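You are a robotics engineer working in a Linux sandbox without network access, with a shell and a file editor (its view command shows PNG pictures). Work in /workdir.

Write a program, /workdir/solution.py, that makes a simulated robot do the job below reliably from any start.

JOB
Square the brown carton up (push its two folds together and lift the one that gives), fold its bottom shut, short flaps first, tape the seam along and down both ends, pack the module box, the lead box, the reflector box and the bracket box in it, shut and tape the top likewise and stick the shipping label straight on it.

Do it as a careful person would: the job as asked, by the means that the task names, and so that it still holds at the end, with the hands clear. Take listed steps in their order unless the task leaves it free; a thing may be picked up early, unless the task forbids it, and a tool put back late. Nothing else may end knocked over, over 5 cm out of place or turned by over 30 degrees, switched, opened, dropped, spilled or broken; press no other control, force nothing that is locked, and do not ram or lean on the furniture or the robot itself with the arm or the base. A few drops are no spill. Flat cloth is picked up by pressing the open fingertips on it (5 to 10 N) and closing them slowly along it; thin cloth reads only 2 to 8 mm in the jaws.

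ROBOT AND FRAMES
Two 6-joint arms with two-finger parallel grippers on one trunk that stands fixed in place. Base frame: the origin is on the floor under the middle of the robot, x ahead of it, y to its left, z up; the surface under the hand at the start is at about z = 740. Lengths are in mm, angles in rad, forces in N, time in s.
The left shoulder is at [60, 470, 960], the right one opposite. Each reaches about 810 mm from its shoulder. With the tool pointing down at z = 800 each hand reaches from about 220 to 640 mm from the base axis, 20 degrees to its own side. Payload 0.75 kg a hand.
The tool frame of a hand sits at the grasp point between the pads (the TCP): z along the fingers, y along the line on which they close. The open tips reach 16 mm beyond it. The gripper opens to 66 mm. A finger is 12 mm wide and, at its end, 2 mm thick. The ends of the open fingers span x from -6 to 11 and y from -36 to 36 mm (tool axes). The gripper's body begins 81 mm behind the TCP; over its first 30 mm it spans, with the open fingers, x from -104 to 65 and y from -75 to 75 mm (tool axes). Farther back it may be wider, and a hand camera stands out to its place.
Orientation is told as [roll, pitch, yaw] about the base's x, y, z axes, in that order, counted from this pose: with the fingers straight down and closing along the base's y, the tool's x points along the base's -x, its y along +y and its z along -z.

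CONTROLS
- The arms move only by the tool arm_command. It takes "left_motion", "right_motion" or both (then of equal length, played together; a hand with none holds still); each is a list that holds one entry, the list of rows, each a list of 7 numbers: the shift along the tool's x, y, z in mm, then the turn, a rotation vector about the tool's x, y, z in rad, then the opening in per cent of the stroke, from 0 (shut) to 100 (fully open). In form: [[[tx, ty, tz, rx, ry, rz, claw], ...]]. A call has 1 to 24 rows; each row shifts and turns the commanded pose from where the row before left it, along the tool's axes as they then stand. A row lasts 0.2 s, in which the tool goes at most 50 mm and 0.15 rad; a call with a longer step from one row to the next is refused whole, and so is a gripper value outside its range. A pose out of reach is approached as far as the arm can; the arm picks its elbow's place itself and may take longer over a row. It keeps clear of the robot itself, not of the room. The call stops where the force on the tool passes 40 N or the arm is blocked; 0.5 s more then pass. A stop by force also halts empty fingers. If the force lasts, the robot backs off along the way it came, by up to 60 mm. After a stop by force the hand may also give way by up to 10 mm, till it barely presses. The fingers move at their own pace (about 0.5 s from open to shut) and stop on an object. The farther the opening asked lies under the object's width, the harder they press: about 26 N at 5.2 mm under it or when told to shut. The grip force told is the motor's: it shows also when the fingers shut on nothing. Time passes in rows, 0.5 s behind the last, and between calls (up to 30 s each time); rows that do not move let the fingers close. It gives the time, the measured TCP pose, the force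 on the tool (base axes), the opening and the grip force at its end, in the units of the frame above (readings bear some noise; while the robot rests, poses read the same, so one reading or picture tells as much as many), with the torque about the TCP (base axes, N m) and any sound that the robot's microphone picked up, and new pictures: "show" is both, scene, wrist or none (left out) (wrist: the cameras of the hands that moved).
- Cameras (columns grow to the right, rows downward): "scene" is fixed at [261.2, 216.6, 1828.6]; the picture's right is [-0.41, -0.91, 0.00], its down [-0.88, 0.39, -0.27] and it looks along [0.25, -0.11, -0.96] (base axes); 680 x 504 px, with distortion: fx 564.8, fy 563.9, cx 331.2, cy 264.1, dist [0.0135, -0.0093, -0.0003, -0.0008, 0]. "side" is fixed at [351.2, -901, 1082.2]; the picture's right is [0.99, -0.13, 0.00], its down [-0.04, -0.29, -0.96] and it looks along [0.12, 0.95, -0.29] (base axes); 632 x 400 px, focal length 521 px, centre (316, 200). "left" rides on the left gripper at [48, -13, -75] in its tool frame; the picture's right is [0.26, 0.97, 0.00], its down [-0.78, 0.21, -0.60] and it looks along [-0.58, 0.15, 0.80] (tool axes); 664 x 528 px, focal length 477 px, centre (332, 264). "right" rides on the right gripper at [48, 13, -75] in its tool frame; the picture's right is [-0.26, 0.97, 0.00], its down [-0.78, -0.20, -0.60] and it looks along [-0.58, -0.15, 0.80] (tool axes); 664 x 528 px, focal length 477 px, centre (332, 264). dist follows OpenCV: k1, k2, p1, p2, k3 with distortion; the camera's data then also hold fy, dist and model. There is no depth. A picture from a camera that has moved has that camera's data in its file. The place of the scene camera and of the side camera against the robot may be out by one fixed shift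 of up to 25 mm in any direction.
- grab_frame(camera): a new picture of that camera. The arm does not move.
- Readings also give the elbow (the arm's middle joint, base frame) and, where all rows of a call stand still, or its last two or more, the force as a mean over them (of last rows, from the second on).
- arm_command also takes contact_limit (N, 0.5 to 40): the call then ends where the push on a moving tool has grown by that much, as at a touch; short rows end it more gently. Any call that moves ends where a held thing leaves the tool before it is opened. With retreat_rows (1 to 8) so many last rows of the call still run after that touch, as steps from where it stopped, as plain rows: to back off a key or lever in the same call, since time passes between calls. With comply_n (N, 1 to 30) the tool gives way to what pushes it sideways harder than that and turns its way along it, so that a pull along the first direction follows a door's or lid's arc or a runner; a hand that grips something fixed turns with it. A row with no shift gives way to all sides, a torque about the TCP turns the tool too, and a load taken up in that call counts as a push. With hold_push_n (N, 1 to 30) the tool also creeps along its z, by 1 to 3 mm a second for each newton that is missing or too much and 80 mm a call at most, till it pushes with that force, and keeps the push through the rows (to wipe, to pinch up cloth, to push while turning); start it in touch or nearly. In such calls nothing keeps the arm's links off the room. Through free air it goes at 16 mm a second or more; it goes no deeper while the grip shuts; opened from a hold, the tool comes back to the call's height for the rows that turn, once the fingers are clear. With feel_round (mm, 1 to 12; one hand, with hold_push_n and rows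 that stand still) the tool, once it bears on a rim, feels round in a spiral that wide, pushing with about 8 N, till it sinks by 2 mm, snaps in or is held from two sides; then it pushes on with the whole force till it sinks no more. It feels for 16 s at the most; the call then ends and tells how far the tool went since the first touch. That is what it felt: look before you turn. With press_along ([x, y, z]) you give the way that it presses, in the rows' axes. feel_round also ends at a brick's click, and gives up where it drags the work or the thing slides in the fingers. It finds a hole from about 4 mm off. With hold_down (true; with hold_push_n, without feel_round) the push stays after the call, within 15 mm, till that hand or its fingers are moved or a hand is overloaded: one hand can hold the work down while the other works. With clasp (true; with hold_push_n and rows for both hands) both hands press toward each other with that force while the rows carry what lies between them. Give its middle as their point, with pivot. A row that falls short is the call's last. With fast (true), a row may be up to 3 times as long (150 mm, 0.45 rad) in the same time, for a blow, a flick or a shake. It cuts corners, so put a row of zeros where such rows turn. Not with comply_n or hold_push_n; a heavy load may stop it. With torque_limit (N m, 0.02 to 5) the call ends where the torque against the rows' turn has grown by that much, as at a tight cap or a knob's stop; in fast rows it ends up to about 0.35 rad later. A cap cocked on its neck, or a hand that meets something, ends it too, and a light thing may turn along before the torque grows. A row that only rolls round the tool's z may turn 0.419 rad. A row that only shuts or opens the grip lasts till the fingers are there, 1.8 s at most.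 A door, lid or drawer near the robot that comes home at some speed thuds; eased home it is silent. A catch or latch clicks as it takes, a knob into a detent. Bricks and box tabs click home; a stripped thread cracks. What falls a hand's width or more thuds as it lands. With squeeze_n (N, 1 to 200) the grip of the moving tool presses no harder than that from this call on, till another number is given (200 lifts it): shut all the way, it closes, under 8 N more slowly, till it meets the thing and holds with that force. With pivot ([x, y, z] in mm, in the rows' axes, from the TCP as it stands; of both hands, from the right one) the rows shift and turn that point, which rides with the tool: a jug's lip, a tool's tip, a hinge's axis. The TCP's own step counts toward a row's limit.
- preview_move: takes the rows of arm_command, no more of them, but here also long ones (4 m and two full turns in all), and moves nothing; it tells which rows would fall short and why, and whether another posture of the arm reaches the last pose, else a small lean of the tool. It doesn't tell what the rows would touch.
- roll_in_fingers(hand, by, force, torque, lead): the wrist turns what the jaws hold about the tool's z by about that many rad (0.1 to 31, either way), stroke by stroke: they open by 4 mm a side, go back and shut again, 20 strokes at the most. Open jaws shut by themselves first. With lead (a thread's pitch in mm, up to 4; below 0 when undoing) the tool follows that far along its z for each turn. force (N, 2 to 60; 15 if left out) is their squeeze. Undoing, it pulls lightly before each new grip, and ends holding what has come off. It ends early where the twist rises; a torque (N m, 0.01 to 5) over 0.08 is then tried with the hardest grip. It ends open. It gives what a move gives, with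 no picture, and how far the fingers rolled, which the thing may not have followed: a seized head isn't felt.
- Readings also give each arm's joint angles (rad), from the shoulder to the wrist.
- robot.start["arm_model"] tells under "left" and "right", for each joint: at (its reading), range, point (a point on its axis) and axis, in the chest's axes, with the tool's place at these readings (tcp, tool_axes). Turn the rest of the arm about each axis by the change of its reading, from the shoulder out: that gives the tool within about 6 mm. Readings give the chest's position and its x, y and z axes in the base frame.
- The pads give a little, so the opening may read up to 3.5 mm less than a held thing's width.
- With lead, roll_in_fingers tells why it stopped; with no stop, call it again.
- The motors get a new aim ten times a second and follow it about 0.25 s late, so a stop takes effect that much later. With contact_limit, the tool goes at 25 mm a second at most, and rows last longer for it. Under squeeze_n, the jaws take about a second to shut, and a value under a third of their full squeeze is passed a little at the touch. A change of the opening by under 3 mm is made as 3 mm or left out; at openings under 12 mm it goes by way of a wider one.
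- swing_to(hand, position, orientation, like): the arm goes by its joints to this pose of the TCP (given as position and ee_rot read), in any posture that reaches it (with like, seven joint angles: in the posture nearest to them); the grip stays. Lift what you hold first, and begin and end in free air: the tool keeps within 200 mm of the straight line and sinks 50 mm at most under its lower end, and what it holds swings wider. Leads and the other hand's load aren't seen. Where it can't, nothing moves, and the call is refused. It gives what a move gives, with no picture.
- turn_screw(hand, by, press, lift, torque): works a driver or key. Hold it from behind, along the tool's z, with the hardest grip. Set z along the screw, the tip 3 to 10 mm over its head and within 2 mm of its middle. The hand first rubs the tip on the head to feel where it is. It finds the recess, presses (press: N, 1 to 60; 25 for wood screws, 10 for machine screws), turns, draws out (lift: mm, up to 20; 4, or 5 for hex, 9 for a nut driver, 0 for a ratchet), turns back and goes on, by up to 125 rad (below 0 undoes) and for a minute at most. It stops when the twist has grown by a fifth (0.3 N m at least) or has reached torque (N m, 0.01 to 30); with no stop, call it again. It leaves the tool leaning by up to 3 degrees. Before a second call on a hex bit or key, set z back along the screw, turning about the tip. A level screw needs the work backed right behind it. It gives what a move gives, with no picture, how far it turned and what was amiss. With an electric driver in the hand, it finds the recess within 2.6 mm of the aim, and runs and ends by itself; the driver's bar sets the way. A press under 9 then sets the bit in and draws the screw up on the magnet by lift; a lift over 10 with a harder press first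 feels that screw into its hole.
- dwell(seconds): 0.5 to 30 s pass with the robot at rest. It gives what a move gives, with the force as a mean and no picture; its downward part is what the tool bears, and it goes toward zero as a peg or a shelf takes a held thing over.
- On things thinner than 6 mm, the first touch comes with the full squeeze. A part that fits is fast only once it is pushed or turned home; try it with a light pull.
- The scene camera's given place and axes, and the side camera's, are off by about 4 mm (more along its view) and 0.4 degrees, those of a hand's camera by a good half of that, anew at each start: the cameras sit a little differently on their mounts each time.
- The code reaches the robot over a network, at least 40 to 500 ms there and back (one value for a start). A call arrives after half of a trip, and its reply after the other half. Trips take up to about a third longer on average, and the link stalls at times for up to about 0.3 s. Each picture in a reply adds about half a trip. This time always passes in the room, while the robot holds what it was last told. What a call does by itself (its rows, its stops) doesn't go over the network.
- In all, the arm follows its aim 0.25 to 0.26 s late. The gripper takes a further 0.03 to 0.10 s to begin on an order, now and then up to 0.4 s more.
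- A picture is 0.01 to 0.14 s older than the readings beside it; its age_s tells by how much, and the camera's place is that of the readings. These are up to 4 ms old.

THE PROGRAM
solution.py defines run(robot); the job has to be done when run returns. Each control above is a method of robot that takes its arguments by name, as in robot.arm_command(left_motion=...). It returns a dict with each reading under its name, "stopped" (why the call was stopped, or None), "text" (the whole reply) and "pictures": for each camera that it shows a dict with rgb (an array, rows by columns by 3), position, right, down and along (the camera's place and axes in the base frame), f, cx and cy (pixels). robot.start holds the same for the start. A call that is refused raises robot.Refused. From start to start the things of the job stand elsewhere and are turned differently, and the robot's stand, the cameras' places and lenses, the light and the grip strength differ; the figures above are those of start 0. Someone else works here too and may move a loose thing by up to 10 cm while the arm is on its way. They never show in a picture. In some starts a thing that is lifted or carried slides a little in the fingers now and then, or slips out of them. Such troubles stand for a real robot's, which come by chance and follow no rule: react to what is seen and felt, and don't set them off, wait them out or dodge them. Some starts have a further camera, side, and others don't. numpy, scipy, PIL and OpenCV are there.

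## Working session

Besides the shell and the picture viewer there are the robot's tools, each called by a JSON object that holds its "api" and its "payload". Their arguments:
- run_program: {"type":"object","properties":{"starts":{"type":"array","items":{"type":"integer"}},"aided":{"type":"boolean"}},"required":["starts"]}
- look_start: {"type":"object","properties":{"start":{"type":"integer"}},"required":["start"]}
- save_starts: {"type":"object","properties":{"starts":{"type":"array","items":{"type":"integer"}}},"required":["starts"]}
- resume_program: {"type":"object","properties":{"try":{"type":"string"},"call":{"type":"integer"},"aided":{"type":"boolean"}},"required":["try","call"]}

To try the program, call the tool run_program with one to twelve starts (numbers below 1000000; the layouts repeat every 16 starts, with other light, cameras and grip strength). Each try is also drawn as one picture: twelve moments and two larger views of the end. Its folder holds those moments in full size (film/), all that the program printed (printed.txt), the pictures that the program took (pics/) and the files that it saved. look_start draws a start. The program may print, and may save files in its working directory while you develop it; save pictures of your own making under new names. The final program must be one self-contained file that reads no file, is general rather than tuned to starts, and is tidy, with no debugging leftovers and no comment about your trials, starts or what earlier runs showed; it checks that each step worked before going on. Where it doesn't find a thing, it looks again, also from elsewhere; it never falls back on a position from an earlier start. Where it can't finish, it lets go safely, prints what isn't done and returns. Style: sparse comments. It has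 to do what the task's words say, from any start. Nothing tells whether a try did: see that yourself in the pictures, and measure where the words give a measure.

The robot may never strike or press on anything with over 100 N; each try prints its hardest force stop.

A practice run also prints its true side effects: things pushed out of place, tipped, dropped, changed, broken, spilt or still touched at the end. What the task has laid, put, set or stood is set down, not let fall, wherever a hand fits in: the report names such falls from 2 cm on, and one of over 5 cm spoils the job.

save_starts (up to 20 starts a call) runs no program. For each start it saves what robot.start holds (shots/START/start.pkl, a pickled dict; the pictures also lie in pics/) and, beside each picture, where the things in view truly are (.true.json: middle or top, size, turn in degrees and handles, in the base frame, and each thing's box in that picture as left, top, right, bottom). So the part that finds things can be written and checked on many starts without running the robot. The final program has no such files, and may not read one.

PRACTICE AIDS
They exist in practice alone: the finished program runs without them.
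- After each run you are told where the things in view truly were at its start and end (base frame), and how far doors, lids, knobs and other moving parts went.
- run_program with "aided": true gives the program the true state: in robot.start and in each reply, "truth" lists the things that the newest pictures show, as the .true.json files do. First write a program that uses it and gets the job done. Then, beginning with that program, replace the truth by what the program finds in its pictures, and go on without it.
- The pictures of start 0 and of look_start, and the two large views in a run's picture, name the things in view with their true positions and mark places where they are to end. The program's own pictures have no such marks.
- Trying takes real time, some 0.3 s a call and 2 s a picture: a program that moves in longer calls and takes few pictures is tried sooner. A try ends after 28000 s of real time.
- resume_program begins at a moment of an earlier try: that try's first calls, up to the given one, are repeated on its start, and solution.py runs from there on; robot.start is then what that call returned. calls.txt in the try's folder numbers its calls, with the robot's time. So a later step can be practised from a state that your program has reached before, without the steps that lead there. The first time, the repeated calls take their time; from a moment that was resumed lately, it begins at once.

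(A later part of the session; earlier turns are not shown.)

```bash
cd /workdir; cat src/d_room.py src/e_square.py src/dev.py
```

```text
# ---------------------------------------------------------------- room to move

class Solid:
    """A box about the origin of T, its upright edges rounded off by `radius`."""

    def __init__(self, T, size, radius=0.0):
        self.T, self.size, self.radius = T, vec(*size), radius

    def distance(self, points):
        d = np.abs(apply(inv(self.T), points)) - self.size / 2
        flat = d[..., :2] + self.radius
        side = np.linalg.norm(np.maximum(flat, 0), axis=-1) + np.minimum(flat.max(-1), 0) - self.radius
        d = np.stack([side, d[..., 2]], -1)
        return np.linalg.norm(np.maximum(d, 0), axis=-1) + np.minimum(d.max(-1), 0)


def block(xs, ys, zs, spacing=22):
    axes = [np.linspace(a, b, 2 + int(abs(b - a) / spacing)) for a, b in (xs, ys, zs)]
    return np.stack(np.meshgrid(*axes), -1).reshape(-1, 3)


BODY = np.vstack([block((-21, 21), (-76, 76), (-98, -75)), block((24, 64), (-24, 24), (-92, -73)),
                  block((-108, -40), (-22, 22), (-136, -99)), block((-38, 30), (-25, 25), (-215, -110), 35)])
PLATE = Solid(pose((-20, 0, 808)), (400, 1300, 50))
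TOP = Solid(pose((600, 0, TABLE - 50)), (1000, 3000, 100))
TIP = vec(3, 0, 16)


def finger_points(opening, beyond=0.0):
    """Points on both fingers, leaving out the last `beyond` mm."""
    points = []
    for back in np.linspace(beyond, 66, 6):
        t = back / 66
        for x in (-3 - 23 * t, 3, 9 + 18 * t):
            for y in (opening / 2 + 8 * t, opening / 2 + 2.5 + 27 * t):
                points += [(x, y, 16 - back), (x, -y, 16 - back)]
    return np.array(points)


def room(poses, points, solids):
    """The least distance between the solids and these points of a tool at these poses."""
    P = np.vstack([apply(T, points) for T in poses])
    return min((solid.distance(P).min() for solid in solids), default=1e3)


def fingertip(frame, point, along, across, tip=TIP):
    """The tool pose that has its tip at a point of the frame."""
    R = tool_axes(along, across)
    return frame @ pose(vec(*point) - R @ tip, R)


def posture_for(arm, poses, near=None):
    """The posture at the first pose from which the arm passes through them all with most to spare."""
    best = (-1.0, None)
    for first in arm.postures(poses[0]):
        q, spare = first, 1.0
        for T in poses:
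            last, q = q, arm.solve(T, q)
            if q is None:
                spare = -1.0
                break
            spare = min(spare, margin(q), 0.6 * (q[2] - 0.33), 0.7 - np.abs(q - last).max(),
                        0.1 + abs(q[4]))
        if near is not None:
            spare -= 0.01 * np.abs(first - near).sum()
        if spare > best[0]:
            best = (spare, first)
    return best


def lean(azimuth, tilt):
    """A direction `tilt` degrees off straight down, toward `azimuth` degrees."""
    a, t = rad(azimuth), rad(tilt)
    return vec(np.sin(t) * np.cos(a), np.sin(t) * np.sin(a), -np.cos(t))


def stance(azimuth, tilt, roll=0.0):
    """Tool axes for a leaning hand; with no roll its fingers lie side by side, the camera underneath."""
    return tool_axes(lean(azimuth, tilt), vec(-np.sin(rad(azimuth)), np.cos(rad(azimuth)), 0)) @ rot_z(rad(roll))


def touch(point, normal, R, out=0.0):
    """The pose in which shut fingertips meet a face at this point."""
    return pose(point + normal * (out + np.abs(normal @ R)[:2] @ (6, 2.25)) - R @ TIP, R)


def choose(arm, options, points, solids, enough=20.0, moving=()):
    """Of (cost, poses, tag) options, the one that the arm passes best: its tag and first posture."""
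    ranked = []
    for cost, poses, tag in options:
        clear = min(room(poses, points, solids), room(poses, HAND_POINTS, [PLATE]),
                    *(room([T], points, there) for T, there in zip(poses, moving)))
        if clear > 4:
            ranked.append((cost + 2 * max(0.0, 1 - clear / enough) ** 2, poses, tag))
    best = None
    for cost, poses, tag in sorted(ranked, key=lambda option: option[0]):
        if best and cost > best[0]:
            break
        spare, q = posture_for(arm, poses[:1] + through(poses, 20, 0.15), arm.aim)
        cost += 3 * max(0.0, 1 - spare / 0.25) ** 2
        if spare > -0.02 and (best is None or cost < best[0]):
            best = (cost, tag, q)
    if best is None:
        raise Failed(f"the {arm.name} hand finds no way to get there")
    return best[1:]


HAND_POINTS = np.vstack([BODY, finger_points(STROKE)])
ROLLER, BLADE, ROLL = vec(142, -50, 0), vec(130.5, -24.5, 0), vec(37, 9.5, 0)
HANDLE = vec(-88.5, -18, 0)


def gun_solids(T):
    return [Solid(T @ pose(ROLL), (106, 106, 58), 53), Solid(T @ pose(HANDLE), (130, 22, 34)),
            Solid(T @ pose(ROLLER), (24, 24, 54), 12), Solid(T @ pose((112, -22, 0), rot_z(-0.9)), (75, 28, 52))]


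def hand_solids(T, opening):
    return [Solid(T @ pose((3, 0, 2)), (26, opening + 20, 28)), Solid(T @ pose((0, 0, -42)), (54, opening + 56, 64)),
            Solid(T @ pose((0, 0, -86)), (44, 154, 26)), Solid(T @ pose((44, 0, -83)), (44, 50, 24)),
            Solid(T @ pose((-50, 0, -117)), (122, 48, 42)), Solid(T @ pose((0, 0, -165)), (70, 70, 110), 20)]


def arm_solids(arm):
    _, elbow, wrist, _ = arm.links(arm.aim)
    fore = pose((elbow + wrist) / 2, tool_axes(wrist - elbow, vec(0.3, 1, 0.1)))
    return [Solid(fore, (70, 70, FORE + 50), 30), *hand_solids(arm.goal(), arm.width)]


def clearance(arm, q, points, solids):
    """The least room that the hand, what it carries and the forearm have in this posture."""
    _, elbow, wrist, R = arm.links(q + arm.zero)
    P = np.vstack([points @ R.T + wrist + HAND * R[:, 2], np.linspace(elbow, wrist, 7)])
    P = apply(arm.foot, P)
    least = np.min([solid.distance(P) for solid in solids], axis=0)
    return min(least[:-7].min(), least[-7:].min() - 38)


def route(arm, goal, points, solids, want=28.0):
    """Postures that lead to `goal` by straight joint moves with room to spare, or None."""
    def tool(q):
        return arm.forward(q)[:3, 3]

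    ends = [(tool(q), min(clearance(arm, q, points, solids), want) - 4) for q in (arm.aim, goal)]

    def free(a, b):
        n = 2 + int(np.abs((b - a) * (620, 620, 500, 200, 250, 110)).sum() / 35)
        for t in sorted(np.linspace(0, 1, n), key=lambda t: abs(t - 0.5)):
            q = a + t * (b - a)
            need = min([want] + [least + 0.15 * np.linalg.norm(tool(q) - p) for p, least in ends])
            if clearance(arm, q, points, solids) < need:
                return False
        return True

    def raised(q, up, back):
        T = shifted(arm.place(q) @ pose((0, 0, -back)), up * EZ)
        found = arm.solve(T, q)
        return found if found is not None and margin(found) > 0 and found[2] > 0.35 else None

    if free(arm.aim, goal):
        return [goal]
    lifts = [(60, 0), (0, 70), (120, 30), (60, 110), (200, 60), (280, 110)]
    outs = [arm.aim] + [q for q in (raised(arm.aim, *lift) for lift in lifts) if q is not None and free(arm.aim, q)]
    ins = [goal] + [q for q in (raised(goal, *lift) for lift in lifts) if q is not None and free(q, goal)]
    pairs = sorted(((i, j) for i in range(len(outs)) for j in range(len(ins))), key=sum)
    for i, j in pairs[1:]:
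        if free(outs[i], ins[j]):
            return [outs[i]] * (i > 0) + [ins[j]] * (j > 0) + [goal]
    rng = np.random.default_rng(0)
    for _ in range(250):
        a, b = outs[rng.integers(len(outs))], ins[rng.integers(len(ins))]
        via = a + rng.uniform(0.2, 0.8, 6) * (b - a) + rng.normal(0, 0.3, 6) - vec(0, 0.3, 0, 0, 0, 0)
        if margin(via) > 0.05 and via[2] > 0.4 and free(a, via) and free(via, b):
            return [a, via, b, goal]
    return None


def travel(rig, arm, goal, solids, carried=()):
    """Takes the arm through free air to a posture."""
    other = rig.right if arm is rig.left else rig.left
    points = np.vstack([BODY, finger_points(max(arm.width, arm.claw * STROKE / 100)), *carried])
    solids = [*solids, PLATE, TOP, *arm_solids(other)]
    way = route(arm, goal, points, solids) or route(arm, goal, points, solids, 12.0)
    if way is None:
        raise Failed(f"the {arm.name} arm finds no free way")
    for q in way:
        first = arm.aim
        n = int(np.ceil(np.abs((q - first) * (1, 1, 1, 0.6, 0.8, 0.3)).max() / 0.7 - 1e-3))
        for k in range(1, n + 1):
            between = first + (q - first) * k / n
            if k < n and abs(between[4]) < 0.15:
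                between[4] = np.copysign(0.15, between[4])
            if not rig.swing(arm, between) and not (k < n and np.allclose(arm.q, arm.aim, atol=0.1)):
                raise Failed(f"the {arm.name} arm cannot swing on")


# ---------------------------------------------------------------- squaring up

LEFT_FOLD, RIGHT_FOLD, RIM_X = LENGTH / 2, -LENGTH / 2 - WIDTH, HEIGHT / 2 + FLAP
SHUT_POINTS = np.vstack([BODY, finger_points(0)])


def press(rig, arm, force, point, rows=2):
    """Has the resting arm bear on what it touches; `force` is what that gives back."""
    rig.loads[arm.name] = [(np.asarray(force, float), point)]
    return rig.play({arm: [arm.goal()] * rows})


def tip_of(arm, point, frame=np.eye(4)):
    return apply(inv(frame) @ arm.place(), point)


def lower_finger(along, up, opening=STROKE):
    """Orientation and lower fingertip of a hand with one finger above the other."""
    return tool_axes(along, up * EZ), vec(3, -(opening / 2 + 1.3) * up, 16)


def held_at(frame, point, stance):
    R, tip = stance
    return frame @ pose(vec(*point) - R @ tip, R)


def feel_table(rig, frame, spots):
    """The heights at which fingertips read when they rest on the table; spots: {arm: (x, y, stance)}."""
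    for z, step in ((8, 12), (-3, 3)):
        rig.play({arm: line(arm.goal(), held_at(frame, (x, y, z), stance), step)
                  for arm, (x, y, stance) in spots.items()})
    rig.play({arm: [arm.goal()] * 2 for arm in spots},
             loads={arm: [[(4 * EZ, spot[2][1])]] * 2 for arm, spot in spots.items()})
    return [tip_of(arm, spot[2][1], frame)[2] for arm, spot in spots.items()]


def plan_fold_grip(job, arm, frames):
    y = LEFT_FOLD if arm.side > 0 else RIGHT_FOLD
    options = []
    for x in (-30, -60, 0, 30, -90):
        for tilt in (14, 5):
            for up in (1, -1):
                stance = lower_finger(lean(-90 * arm.side, tilt), up, 0)
                poses = [held_at(F, (x, y + arm.side * dy, z), stance) for F, dy, z in
                         [(frames[0], 14, 70), (frames[0], 14, 0), (frames[1], 8, 0), (frames[1], 8, 70)]]
                options.append((abs(x + 30) / 60 + (tilt < 10) * 0.3, poses, (x, y, stance)))
    return choose(arm, options, SHUT_POINTS, job.solids(), 12)


def slide_flat(job, frame, target):
    """Takes the flat carton between the fingertips by its two folds and slides it."""
    rig = job.rig
    grips = {}
    for arm in rig.arms:
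        grips[arm], q = plan_fold_grip(job, arm, (frame, target))
        rig.grip(arm, 0)
        travel(rig, arm, q, job.solids())
    heights = feel_table(rig, frame, {arm: (x, y + 14 * arm.side, s) for arm, (x, y, s) in grips.items()})

    def both(frames, out, up):
        return {arm: [held_at(F, (x, y + arm.side * out, z + up), s) for F in frames]
                for (arm, (x, y, s)), z in zip(grips.items(), heights)}

    def go(F, out, up, step):
        rig.play({arm: line(arm.goal(), path[0], step) for arm, path in both([F], out, up).items()})

    go(frame, 14, 1, 3)
    go(frame, -3, 1, 3)
    rig.play(both(line(frame, target, 6, 0.025), -3, 1))
    go(target, 10, 1, 4)
    go(target, 10, 60, 15)


def plan_pin(job, frame):
    options = []
    for azimuth in (0, -10, -20):
        for tilt in (50, 46):
            for up in (1, -1):
                wide, shut = lower_finger(lean(azimuth, tilt), up), lower_finger(lean(azimuth, 45), up, 0)
                poses = [held_at(frame, (x, -24, z), stance) for x, z, stance in
                         [(-136, 50, wide), (-136, 0, wide), (-118, 0, wide), (-132, 10, shut), (-112, 2, shut)]]
                options.append(((50 - tilt - azimuth) / 20, poses, (wide, shut)))
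    return choose(job.rig.left, options, HAND_POINTS, job.solids(), 10)


def swung(angle):
    """How far the right fold has gone when the walls stand at `angle` degrees."""
    return WIDTH * vec(0, np.cos(rad(2)) - np.cos(rad(angle)), np.sin(rad(angle)) - np.sin(rad(2)))


def plan_lift(job, frame):
    options = []
    for x in (-42, -20, -70, -100):
        for azimuth in (90, 75):
            for tilt in (42, 36, 30):
                for up in (1, -1):
                    stance = lower_finger(lean(azimuth, tilt), up)
                    spots = [vec(x, -268, 70), vec(x, -268, 0)] + [(x, -253, 0) + swung(a) for a in (2, 20, 45, 70, 105)]
                    cost = abs(x + 42) / 80 + abs(azimuth - 90) / 40 + (42 - tilt) / 12
                    options.append((cost, [held_at(frame, s, stance) for s in spots], (x, stance)))
    return choose(job.rig.right, options, HAND_POINTS, job.solids(), 12)


# ---- development harness
import os, pickle, time, json
np.set_printoptions(precision=1, suppress=True, linewidth=200)
class Counted:
    def __init__(self, robot):
        self._r = robot; self.n = 0; self.start = robot.start; self.Refused = robot.Refused; self.last = robot.start; self.truth = {}
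    def __getattr__(self, name):
        f = getattr(self._r, name)
        def g(**k):
            r = f(**k); self.n += 1
            if 'time' in r: self.last = r
            extra = [l for l in r.get('text', '').split('\n') if l and not l.startswith(('time', 'left_', 'right_', 'chest', 'stopped', 'picture')) and 'joints allow' not in l and 'stops so far' not in l]
            if extra and name != 'grab_frame': print(f'   #{self.n} {name}:', ' | '.join(extra)[:260])
            if r.get('pictures'):
                self.truth = {t['name'].replace('brown carton ', ''): t for t in r.get('truth', [])}
            return r
        return g
def _enc(o):
    if isinstance(o, (list, tuple)): return type(o)(_enc(v) for v in o)
    if isinstance(o, dict): return {k: _enc(v) for k, v in o.items()}
    return o
class _P(pickle.Pickler):
    def persistent_id(self, o):
        if isinstance(o, type) and globals().get(o.__name__) is o and o.__module__ == Counted.__module__: return 'cls:' + o.__name__
        if isinstance(o, Counted): return 'robot'
def checkpoint(job, name):
    robot = job.rig.robot
    _P(open(f'ck_{name}.pkl', 'wb')).dump((robot.n, job))
    print(f'== checkpoint {name}: call {robot.n} t {robot.last["time"]}')
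def restore(robot, path):
    class U(pickle.Unpickler):
        def persistent_load(self, k): return robot if k == 'robot' else globals()[k[4:]]
    n, job = U(open('/workdir/runs/' + path, 'rb')).load()
    if robot is not None: robot.n = n
    return job
class Bag: pass
def keep(name, obj): _P(open(name + '.pkl', 'wb')).dump((0, obj))
def best(arm, T, lim=0.05):
    qs = [q for q in arm.postures(T) if margin(q) > lim]
    return min(qs, key=lambda q: abs(q[3]) + 0.3 * abs(q[5])) if qs else None
def report(arm, tag=''):
    r = RIG.robot.last; P = arm.place(); G = arm.goal()
    print(f'{tag} [{RIG.robot.n}] {arm.name} at', P[:3, 3], 'err', P[:3, 3] - G[:3, 3], 'dq', np.degrees(arm.q - arm.aim), 'F', r[arm.name + '_contact_force'], 'w', arm.width)
def angles(tag=''):
    T = RIG.robot.truth
    print(tag, ' '.join(f"{''.join(w[0] for w in k.split())}={t['now']:.0f}" for k, t in sorted(T.items()) if 'now' in t), [(k, t['centre'], t['yaw'], t['tilt']) for k, t in T.items() if k in ('brown carton', 'red tape gun')])
def snap(*cams):
    tr = {}
    for c in cams or ('scene', 'side'):
        RIG.call('grab_frame', camera=c); tr.update(RIG.robot.truth)
    RIG.robot.truth = tr
def quiet_truth(): pass
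TIP = vec(3, 0, 16)
def tip_pose(F, p, along, across, tip=TIP):
    R = tool_axes(along, across)
    return F @ pose(vec(*p) - R @ tip, R)
def true_solids(off, skip=()):
    out = []
    for k, t in RIG.robot.truth.items():
        if k in skip or 'size' not in t or 'centre' not in t or k == 'brown carton': continue
        T = pose(vec(*t['centre']) + off, rot_z(rad(t['yaw'])))
        out += gun_solids(T) if 'gun' in k else [Solid(T, t['size'])]
    return out
def preview(arm, *poses):
    rows = []; told = arm.told; q = arm.aim
    for T in poses:
        q = arm.solve(T, q); N = arm.forward(q); D = inv(told) @ N; told = N
        rows.append([*D[:3, 3].tolist(), *to_rotvec(D[:3, :3]).tolist(), arm.claw])
    return RIG.robot._r.preview_move(**{arm.name + '_motion': [rows]})['text']
def stances(azs, tilts, rolls):
    for a in azs:
        for t in tilts:
            for r in rolls: yield lean(a, t), vec(np.cos(rad(r)), np.sin(rad(r)), 0)
def true_carton(T=None):
    """Frame (origin mid tube; x = flat frame X i.e. toward top, y left, z front->back) and wall angle from truth."""
    T = T or RIG.robot.truth
    th = [t['now'] if 'back' not in k else 180 - t['now'] for k, t in T.items() if k.endswith('wall')]
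    a = rad(th[0]) if th else np.pi / 2
    c, s = np.cos(a), np.sin(a)
    walls = dict(front=vec(0, 75 * c, -75 * s - 1.7), back=vec(0, -75 * c, 75 * s + 1.7), left=vec(0, 110 + 1.7 * s, 1.7 * c), right=vec(0, -110 - 1.7 * s, -1.7 * c))
    P, Q = [], []
    for k, t in T.items():
        w = k.split()
        if k == 'brown carton': P.append(walls['front']); Q.append(t['centre'])
        elif w[-1] == 'wall': P.append(walls[w[0]]); Q.append(t['centre'])
        elif w[-1] == 'flap': P.append(walls[w[0]] + EX * (50.5 if w[0] in ('front', 'back') else 46.5) * (1 if w[1] == 'top' else -1)); Q.append(t['pivot'])
    if len(P) < 3: return None, None
    P, Q = np.array(P), np.array(Q)
    R = Rotation.align_vectors(Q - Q.mean(0), P - P.mean(0))[0].as_matrix()
    return pose(Q.mean(0) - R @ P.mean(0), R), np.degrees(a)
def state(tag='', cams=('scene', 'side')):
    if cams: snap(*cams)
    T = RIG.robot.truth; C, th = true_carton()
    fl = ' '.join(f"{''.join(w[0] for w in k.split()[:2])}={t['now']:.0f}" for k, t in sorted(T.items()) if k.endswith('flap'))
    if C is None: print(tag, 'unseen', fl); return
    R = C[:3, :3]
    print(f'{tag} [{RIG.robot.n}] mid', C[:3, 3], 'axis', (100 * R[:, 0]).round().astype(int), f'yaw {np.degrees(np.arctan2(-R[0, 1], R[1, 1])):.0f} th {th:.0f}', fl)
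    return C, th
```

View /workdir/runs/056_start13/pics/411_left.png

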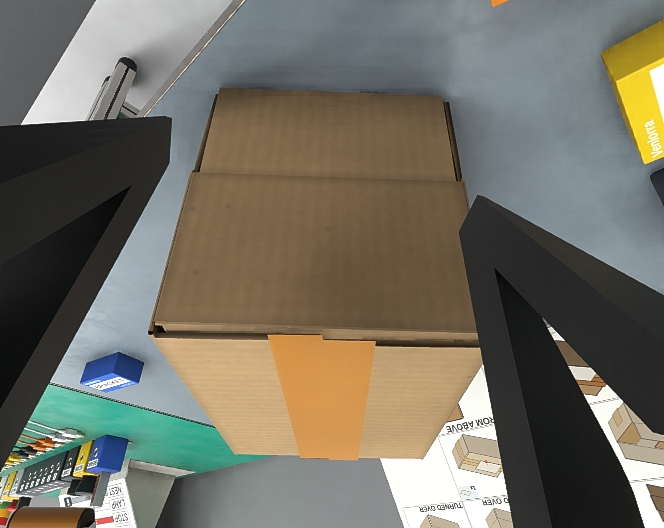

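```bash
cd /workdir; cat tmp/common.py tmp/e31.py tmp/e32.py; cat runs/056_start13/printed.txt | tail -40
```

```text
class J:
    def solids(self): return self.S
def corner_pose(centre, psi, th, side, out, w=40, z=160, tilt=65):
    t = rad(th); A = vec(-75 * np.sin(t), 110 + 75 * np.cos(t), 0); az = th / 2 - 90
    b = vec(np.cos(rad(az)), np.sin(rad(az)), 0)
    p = A + b * (w / 2 / np.tan(t / 2) - 3.4 / np.sin(t / 2) - 2.5 - out) + z * EZ
    U = planar(*centre, rad(psi) + (0 if side > 0 else np.pi))
    return fingertip(U, p, lean(az, tilt), np.cross(b, EZ))
def flap_pose(U, side, a, out=0, r=56, tilt=32, up=1, half=111.7, z=173):
    t = rad(a); p = vec(0, half - r * np.sin(t) + (1.7 + out) * np.cos(t), z + r * np.cos(t) + (1.7 + out) * np.sin(t))
    R = tool_axes(lean(-90, tilt), up * EY)
    return held_at(U @ pose(R=rot_z(0 if side > 0 else np.pi)), p, (R, vec(3, 0, 16) + R.T @ vec(0, -np.cos(t), -np.sin(t)) * (0, 2.2, 0)))
def push_pose(U, inward, half, z, a, R, out=0, r=56, along=0):
    """Shut tips on the outer face of the flap that folds toward azimuth `inward` (in U)."""
    W = U @ pose(R=rot_z(rad(inward))); t = rad(a)
    n = W[:3, :3] @ vec(-np.cos(t), 0, np.sin(t))
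    p = apply(W, (-half + r * np.sin(t), along, z + r * np.cos(t))) + n * (1.7 + out + np.abs(n @ R)[:2] @ (6, 2.25))
    return pose(p - R @ TIP, R)
def axes_for(az, tilt, roll):
    d = lean(az, tilt)
    return tool_axes(d, np.cross(EZ, vec(np.cos(rad(az)), np.sin(rad(az)), 0))) @ rot_z(rad(roll))
def gun_truth(job, tag=''):
    """expected (rigid grip) against true gun"""
    t = RIG.robot.truth.get('red tape gun')
    if not t: print(tag, 'gun unseen'); return
    E = RIG.right.place() @ inv(job.hold); c = vec(*t['centre']) + job.off
    out = f"{tag} [{RIG.robot.n}] gun c(in expected) {apply(inv(E), c)} tilt {t['tilt']} exp {np.degrees(np.arccos(E[2, 2])):.0f}"
    if t.get('handles'):
        h = apply(inv(E), vec(*t['handles'][0]) + job.off); d = apply(inv(E), c) - h
        out += f" droop {np.degrees(np.arctan2(-d[2], d[0])):.1f} pry {np.degrees(np.arctan2(d[1], d[0])) - 10.3:.1f}"
    print(out, 'w', RIG.right.width)
def use_axes(phi, pitch): return rot_z(rad(phi)) @ rot_x(np.pi / 2) @ rot_z(-rad(pitch))
_a = np.linspace(0, 2 * np.pi, 24, endpoint=False); _c = np.column_stack([np.cos(_a), np.sin(_a), 0 * _a])
GUN_POINTS = np.vstack([ROLLER + 12 * _c + (0, 0, z) for z in (-29, 26)] + [ROLL + 53 * _c + (0, 0, z) for z in (-26, 24)] + [block((-153, -24), (-29, -7), (-17, 17), 40)])
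def gun_at(job, s, z, pitch, y=0):
    return job.U @ pose((s, y, z), use_axes(0, pitch)) @ pose(-ROLLER) @ job.hold
def roller_at(job): return apply(inv(job.U) @ RIG.right.place() @ inv(job.hold), ROLLER)
def straddle(job, s, a, R, level=177, out=0, r=56):
    t = rad(a); Rw = job.U[:3, :3] @ R
    p = apply(job.U, (s, 0, level + r * np.cos(t) + 1.7 * np.sin(t) + out + 6 * abs(Rw[2, 0])))
    return pose(p - Rw @ TIP, Rw), 100 / 66 * min(66, 2 * (76.7 - r * np.sin(t) + 1.7 * np.cos(t)))
def raise_path(G, hold, phi, pitch):
    N = ROLLER + (0, 0, -29); A = pose(apply(G, N), G[:3, :3]); B = pose(A[:3, 3], use_axes(phi, pitch))
    def at(t):
        T = blend(A, B, t) @ pose(-N)
        return shifted(T, (TABLE - apply(T, GUN_POINTS)[:, 2].min() - 2 * min(1, 10 * t) + 300 * max(0, t - 0.55)) * EZ) @ hold
    return [at(t) for t in np.linspace(0, 1, 33)]
def peek(job, arm, target, dist=260, solids=(), azs=range(0, 360, 15), els=(35, 50, 65)):
    opts = []
    for az in azs:
        for el in els:
            for spin in (0, 90, 180, 270):
                T = aim_camera(arm, target - dist * lean(az, 90 - el), target, rad(az + spin + 1))
                opts.append((abs(el - els[0]) / 50 + list(azs).index(az) / 20, [T], None))
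    job.rig.grip(arm, 66)
    travel(job.rig, arm, choose(arm, opts, HAND_POINTS, [*solids, TOP])[1], solids); job.rig.call('dwell', seconds=0.5)
    return job.rig.look(arm)
def swivel(job, U, V, level):
    rig = job.rig; plans = {}; other = ()
    a0, a1 = np.degrees(heading(U)), np.degrees(heading(U) + wrap(heading(V) - heading(U)))
    def at(arm, t, out, d0, d1, roll, up=0):
        F = blend(U, V, t); n = F[:3, 0] * -arm.side
        R = stance(a0 + t * (a1 - a0) + 90 - 90 * arm.side + d0 + t * (d1 - d0), 58, roll)
        return touch(F[:3, 3] + n * 113.4 + (level - 30 + up) * EZ, n, R, out)
    for arm in rig.arms[::-1]:
        def path(*k): return [at(arm, 0, 40, *k)] + [at(arm, t, 0, *k) for t in np.linspace(0, 1, 6)] + [at(arm, 1, 40, *k)]
        opts = [((abs(d0) + abs(d1)) / 90, path(d0, d1, roll), (d0, d1, roll)) for d0 in (-40, -20, 0, 20, 40) for d1 in (-50, -40, -20, 0, 20, 40) for roll in (0, 180)]
        plans[arm], q = choose(arm, opts, SHUT_POINTS, job.solids()); print(arm.name, plans[arm])
        rig.grip(arm, 0); travel(rig, arm, q, job.solids() + [Solid(U @ pose((0, 0, 127)), (230, 160, 254))])
    def go(steps): rig.play({a: [at(a, t, out, *plans[a]) for t, out in steps] for a in rig.arms})
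    go([(0, o) for o in (30, 20, 12, 7, 3, 0, -2, -4, -5)])
    go([(t, -5) for t in np.linspace(0, 1, 22)[1:]] + [(1, -5)])
    go([(1, o) for o in (0, 5, 15, 28, 40)])
def run(robot):
    global RIG
    robot = Counted(robot); job = restore(robot, '046_start13/ck_long.pkl'); RIG = rig = job.rig
    L, R = rig.left, rig.right; U = job.U
    inw = {L: 0, R: 180}; Rs = dict(zip(rig.arms, job.Rs))
    def fold(path): rig.play({a: [push_pose(U, inw[a], 76.7, 177, t, Rs[a], out) for t, out in path] for a in rig.arms})
    fold([(95, 0)]); [rig.call('dwell', seconds=30) for _ in range(3)]
    fold([(t, 0) for t in range(90, 20, -8)] + [(20, 20)])
    U = U @ pose(R=rot_z(-np.pi / 2)); V = planar(395, -10, rad(-28))
    swivel(job, U, V, 177); C, th = state('turned')
    U = job.U = V if 'Fake' in str(type(robot._r)) else planar(*(C[:2, 3] + job.off[:2]), np.arctan2(-C[0, 1], C[1, 1]) - np.pi / 2 + rad(th - 90) * 0)
    tube = [Solid(U @ pose((0, 0, 115)), (230, 160, 230))]
    G = job.gun = pose(vec(454, -310, 769) + job.off)
    job.S = [s for s in job.S if np.linalg.norm(s.T[:2, 3] - apply(G, (0, -20, 0))[:2]) > 150 or abs(s.T[2, 3] - 769) > 2]
    rig.grip(R, 50); job.hold = job.hold0 = pose((-39, -18, -3), stance(0, 0, 180))
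    P = raise_path(G, job.hold, -20, 70); travel(rig, R, posture_for(R, [shifted(P[0], 80 * EZ)] + P)[1], job.S + gun_solids(G) + tube)
    rig.move(R, P[0], step=12); rig.settle(R); rig.grip(R, 0); rig.loads['right'] = [(-3 * EZ, TIP)]; rig.play({R: P}); snap('side'); gun_truth(job, 'up')
    job.hold = inv(pose((4.5, -2, 1.5), rot_y(rad(1.5)))) @ job.hold
    opts = [(r / 900, [straddle(job, -75, a, stance(az, 35, r), out=o)[0] for a, o in ((50, 30), (90, 0))], stance(az, 35, r)) for r in (0, 180) for az in (0,)]
    Rl, q = choose(L, opts, HAND_POINTS, job.S)
    rig.grip(L, 66); travel(rig, L, q, job.S + tube)
    steps = [(50, o) for o in (20, 10, 0)] + [(a, 0) for a in range(53, 91, 3)] + [(90, 0)] * 2
    P = [straddle(job, -75, a, Rl, out=o) for a, o in steps]
    rig.play({L: [p for p, _ in P]}, {L: [c for _, c in P]}, {L: [[(np.interp(a, [53, 90], [0, 14]) * EZ, TIP)] for a, _ in steps]}); rig.loads['left'] = [(14 * EZ, TIP)]
    rig.loads['right'] = [(-3.5 * EZ, apply(inv(job.hold), (15, 0, 0)))]
    E, Z = 113.4, 178.7
    path = [gun_at(job, 150, 118, 120), gun_at(job, 125, 118, 120), gun_at(job, 125, 190, 110), gun_at(job, 0, 190, 85), gun_at(job, -125, 190, 38), gun_at(job, -125, 115, 38), gun_at(job, -125, 115, 70)]
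    sp, q = posture_for(R, through(path)); print('spare', sp)
    travel(rig, R, q, job.S + tube, [apply(inv(job.hold), GUN_POINTS)]); rig.settle(R); state('held', ('side',)); gun_truth(job, 'before')
    tip = apply(inv(job.hold), ROLLER)
    def lay(steps, f=6):
        P = [gun_at(job, s + 10 * np.cos(rad(a)), z + 10 * np.sin(rad(a)), p) for s, z, a, p in steps]
        rig.play({R: P}, loads={R: [[(U[:3, :3] @ vec(np.cos(rad(a)), 0, np.sin(rad(a))) * f, tip)] for s, z, a, p in steps]})
    def tell(tag): print(tag, roller_at(job), 'lag', apart(R.told, R.forward(R.q))[0].round(), robot.last['right_contact_force'], robot.last['right_ft_torque'])
    rig.move(R, gun_at(job, 126, 122, 120), step=5); lay([(E, 122, 0, 120)], 3); lay([(E, 122, 0, 120)] * 2); tell('touch')
    lay([(E, z, 0, 120) for z in np.linspace(127, Z - 6, 8)]); tell('wall'); snap('side'); gun_truth(job)
    lay([(E, Z, a, p) for a, p in ((0, 116), (20, 112), (45, 106), (70, 100), (90, 95), (90, 90))] + [(s, Z, 90, 85) for s in np.linspace(E - 5, 0, 18)], 5); tell('top')
    rig.loads['left'] = (); rig.move(L, L.goal() @ pose((0, 0, -15)), step=5); rig.move(L, L.goal() @ pose((0, 0, -50)))
    opts = []
    for az in (-90, -75, -60):
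        for s in (0, -30):
            Rw = U[:3, :3] @ stance(az, 40, 180); P = [touch(apply(U, (s, 58, Z)), EZ, Rw, o) for o in (50, 0)]
            opts.append(((90 + az) / 60 - s / 100, P, P))
    P, q = choose(L, opts, SHUT_POINTS, job.S); rig.grip(L, 0)
    tube = [Solid(U @ pose((0, 0, 90)), (230, 160, 180))]
    travel(rig, L, q, job.S + tube + gun_solids(R.place() @ inv(job.hold)))
    rig.move(L, shifted(P[1], 8 * EZ), step=12); rig.move(L, P[1], step=3); press(rig, L, 14 * EZ, TIP)
    lay([(s, Z, 90, p) for s, p in zip(np.linspace(-5, -E, 20), np.linspace(83, 38, 20))], 5); tell('end')
    def push(P, f, point=tip): rig.play({R: P}, loads={R: [[(-U[:3, 0] * f, point)]] * len(P)})
    rig.move(R, gun_at(job, -E - 24, Z + 8, 36), gun_at(job, -E - 20, Z - 10, 36), step=4, turn=0.05)
    push([gun_at(job, -E - 14, Z - 11, 36)], 2); push([gun_at(job, -E - 10, Z - 12, 36)] * 2, 6); tell('in')
    push([gun_at(job, -E - 10, z, 36) for z in np.linspace(Z - 16, Z - 62, 8)], 6); tell('down'); snap('side'); gun_truth(job); state('', ())
    checkpoint(job, 'down')
    for p in (42, 48):
        push([gun_at(job, -E - 10, Z - 62, q) for q in (p - 4, p - 2, p)], 5); tell(p)
    blade = apply(inv(job.hold), BLADE)
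    for p in (52, 56, 60, 65, 70):
        push([U @ pose((-E + 1, 0, Z - 37), use_axes(0, q)) @ pose(-BLADE) @ job.hold for q in (p - 2, p)], 4, blade); tell(p)
    snap('side'); gun_truth(job); state('', ())
    for d in (5, 10, 20, 40):
        rig.move(R, U @ pose((-E - d, 0, Z - 37 - d / 2), use_axes(0, 70)) @ pose(-BLADE) @ job.hold, step=6); tell(f'away {d}')
    snap('side')
    rig.move(R, gun_at(job, -E - 50, Z + 40, 70), step=12); snap('side')
    rig.loads['left'] = (); rig.move(L, shifted(L.goal(), 10 * EZ), step=4); rig.move(L, shifted(L.goal(), 40 * EZ))
    rig.move(R, gun_at(job, 100, Z + 60, 80, -200))
    peek(job, L, apply(U, (-E, 0, 140)), 230, job.S + tube, (-45, -60, -75)); state()
    checkpoint(job, 'cut')
def run(robot):
    global RIG
    robot = Counted(robot); job = restore(robot, '052_start13/ck_edge.pkl'); RIG = rig = job.rig
    L, R = rig.left, rig.right; U = job.U
    tip = apply(inv(job.hold), ROLLER); E, Z = 113.4, 178.7; tube = [Solid(U @ pose((0, 0, 90)), (230, 160, 180))]
    def tell(tag): print(tag, roller_at(job), 'lag', apart(R.told, R.forward(R.q))[0].round(), robot.last['right_contact_force'], robot.last['right_ft_torque'])
    def push(P, f, point=tip): rig.play({R: P}, loads={R: [[(-U[:3, 0] * f, point)]] * len(P)})
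    rig.move(R, gun_at(job, -E - 24, Z + 8, 38), gun_at(job, -E - 20, Z - 10, 38), step=4, turn=0.05)
    push([gun_at(job, -E - 14, Z - 11, 38)], 2); push([gun_at(job, -E - 10, Z - 12, 38)] * 2, 6); tell('in')
    push([gun_at(job, -E - 10, z, 38) for z in np.linspace(Z - 16, Z - 62, 8)], 6); tell('down'); snap('side'); gun_truth(job); state('', ())
    checkpoint(job, 'down')
    for p in (42, 48):
        push([gun_at(job, -E - 10, Z - 62, q) for q in (p - 4, p - 2, p)], 5); tell(p)
    blade = apply(inv(job.hold), BLADE)
    for p in (52, 56, 60, 65, 70):
        push([U @ pose((-E + 1, 0, Z - 37), use_axes(0, q)) @ pose(-BLADE) @ job.hold for q in (p - 2, p)], 4, blade); tell(p)
    snap('side'); gun_truth(job); state('', ())
    for d in (5, 10, 20, 40):
        rig.move(R, U @ pose((-E - d, 0, Z - 37 - d / 2), use_axes(0, 70)) @ pose(-BLADE) @ job.hold, step=6); tell(f'away {d}')
    snap('side')
    rig.move(R, gun_at(job, -E - 50, Z + 40, 70), step=12); snap('side')
    rig.loads['left'] = (); rig.move(L, shifted(L.goal(), 10 * EZ), step=4); rig.move(L, shifted(L.goal(), 40 * EZ))
    rig.move(R, gun_at(job, 100, Z + 60, 80, -200))
    peek(job, L, apply(U, (-E, 0, 140)), 230, job.S + tube, (-45, -60, -75)); state()
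    checkpoint(job, 'cut')
in [-119.4    0.1  161.7] lag 49.0 [-2.9, 15.4, -7.3] [0.6, 0.52, 0.02]
down [-116.4   -0.5  116.1] lag 16.0 [-2.4, 5.1, -0.7] [0.47, 0.69, 0.18]
 [322] gun c(in expected) [ 1.  -2.6  0.3] tilt 90 exp 90 droop -2.7 pry -2.9 w 22.3
 [322] mid [391.    5.8 866.3] axis [   0    0 -100] yaw 46 th 88 bb=90 bt=-1 fb=90 lb=90 rb=90
== checkpoint down: call 322 t 597.7
42 [-116.2   -1.9  112.3] lag 47.0 [-1.5, 15.0, -8.4] [0.49, 0.35, -0.16]
48 [-118.2   -0.6  117.5] lag 43.0 [-2.9, 15.0, -7.1] [0.44, 0.3, -0.14]
52 [-122.4   -0.4  118.4] lag 41.0 [-3.8, 9.3, -5.7] [0.52, 0.15, -0.01]
56 [-125.7   -0.4  120.3] lag 40.0 [-2.8, 14.1, -5.2] [0.4, 0.3, -0.05]
60 [-127.7   -0.   123.4] lag 37.0 [-2.3, 15.0, -4.3] [0.54, 0.28, -0.08]
65 [-131.8    0.9  126.4] lag 35.0 [-3.1, 15.4, -2.9] [0.45, 0.33, -0.2]
70 [-133.7    1.   131.1] lag 32.0 [-2.5, 11.9, -1.9] [0.47, 0.23, -0.05]
 [330] gun c(in expected) [ 1.8 -2.7  1.1] tilt 89 exp 91 droop -2.7 pry -3.1 w 22.3
 [330] mid [391.    5.7 866.3] axis [   0    0 -100] yaw 46 th 88 bb=90 bt=-1 fb=90 lb=90 rb=90
away 5 [-142.6    0.1  123.8] lag 16.0 [-2.0, -9.3, -1.2] [0.11, 0.23, 0.18]
away 10 [-146.9   -0.2  119.6] lag 17.0 [-2.5, -8.7, -2.5] [0.05, 0.19, 0.17]
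away 20 [-155.    -0.8  112.5] lag 20.0 [-0.7, -10.5, -2.6] [0.01, 0.18, 0.25]
   #334 arm_command: heard: snap
away 40 [-173.5   -2.7  101.4] lag 21.0 [-0.1, -10.7, -2.0] [0.03, 0.15, 0.19]
 [347] mid [391.2   6.5 866.3] axis [   0    0 -100] yaw 46 th 88 bb=90 bt=-0 fb=90 ft=1 lb=90 lt=-1
== checkpoint cut: call 347 t 625.3
```

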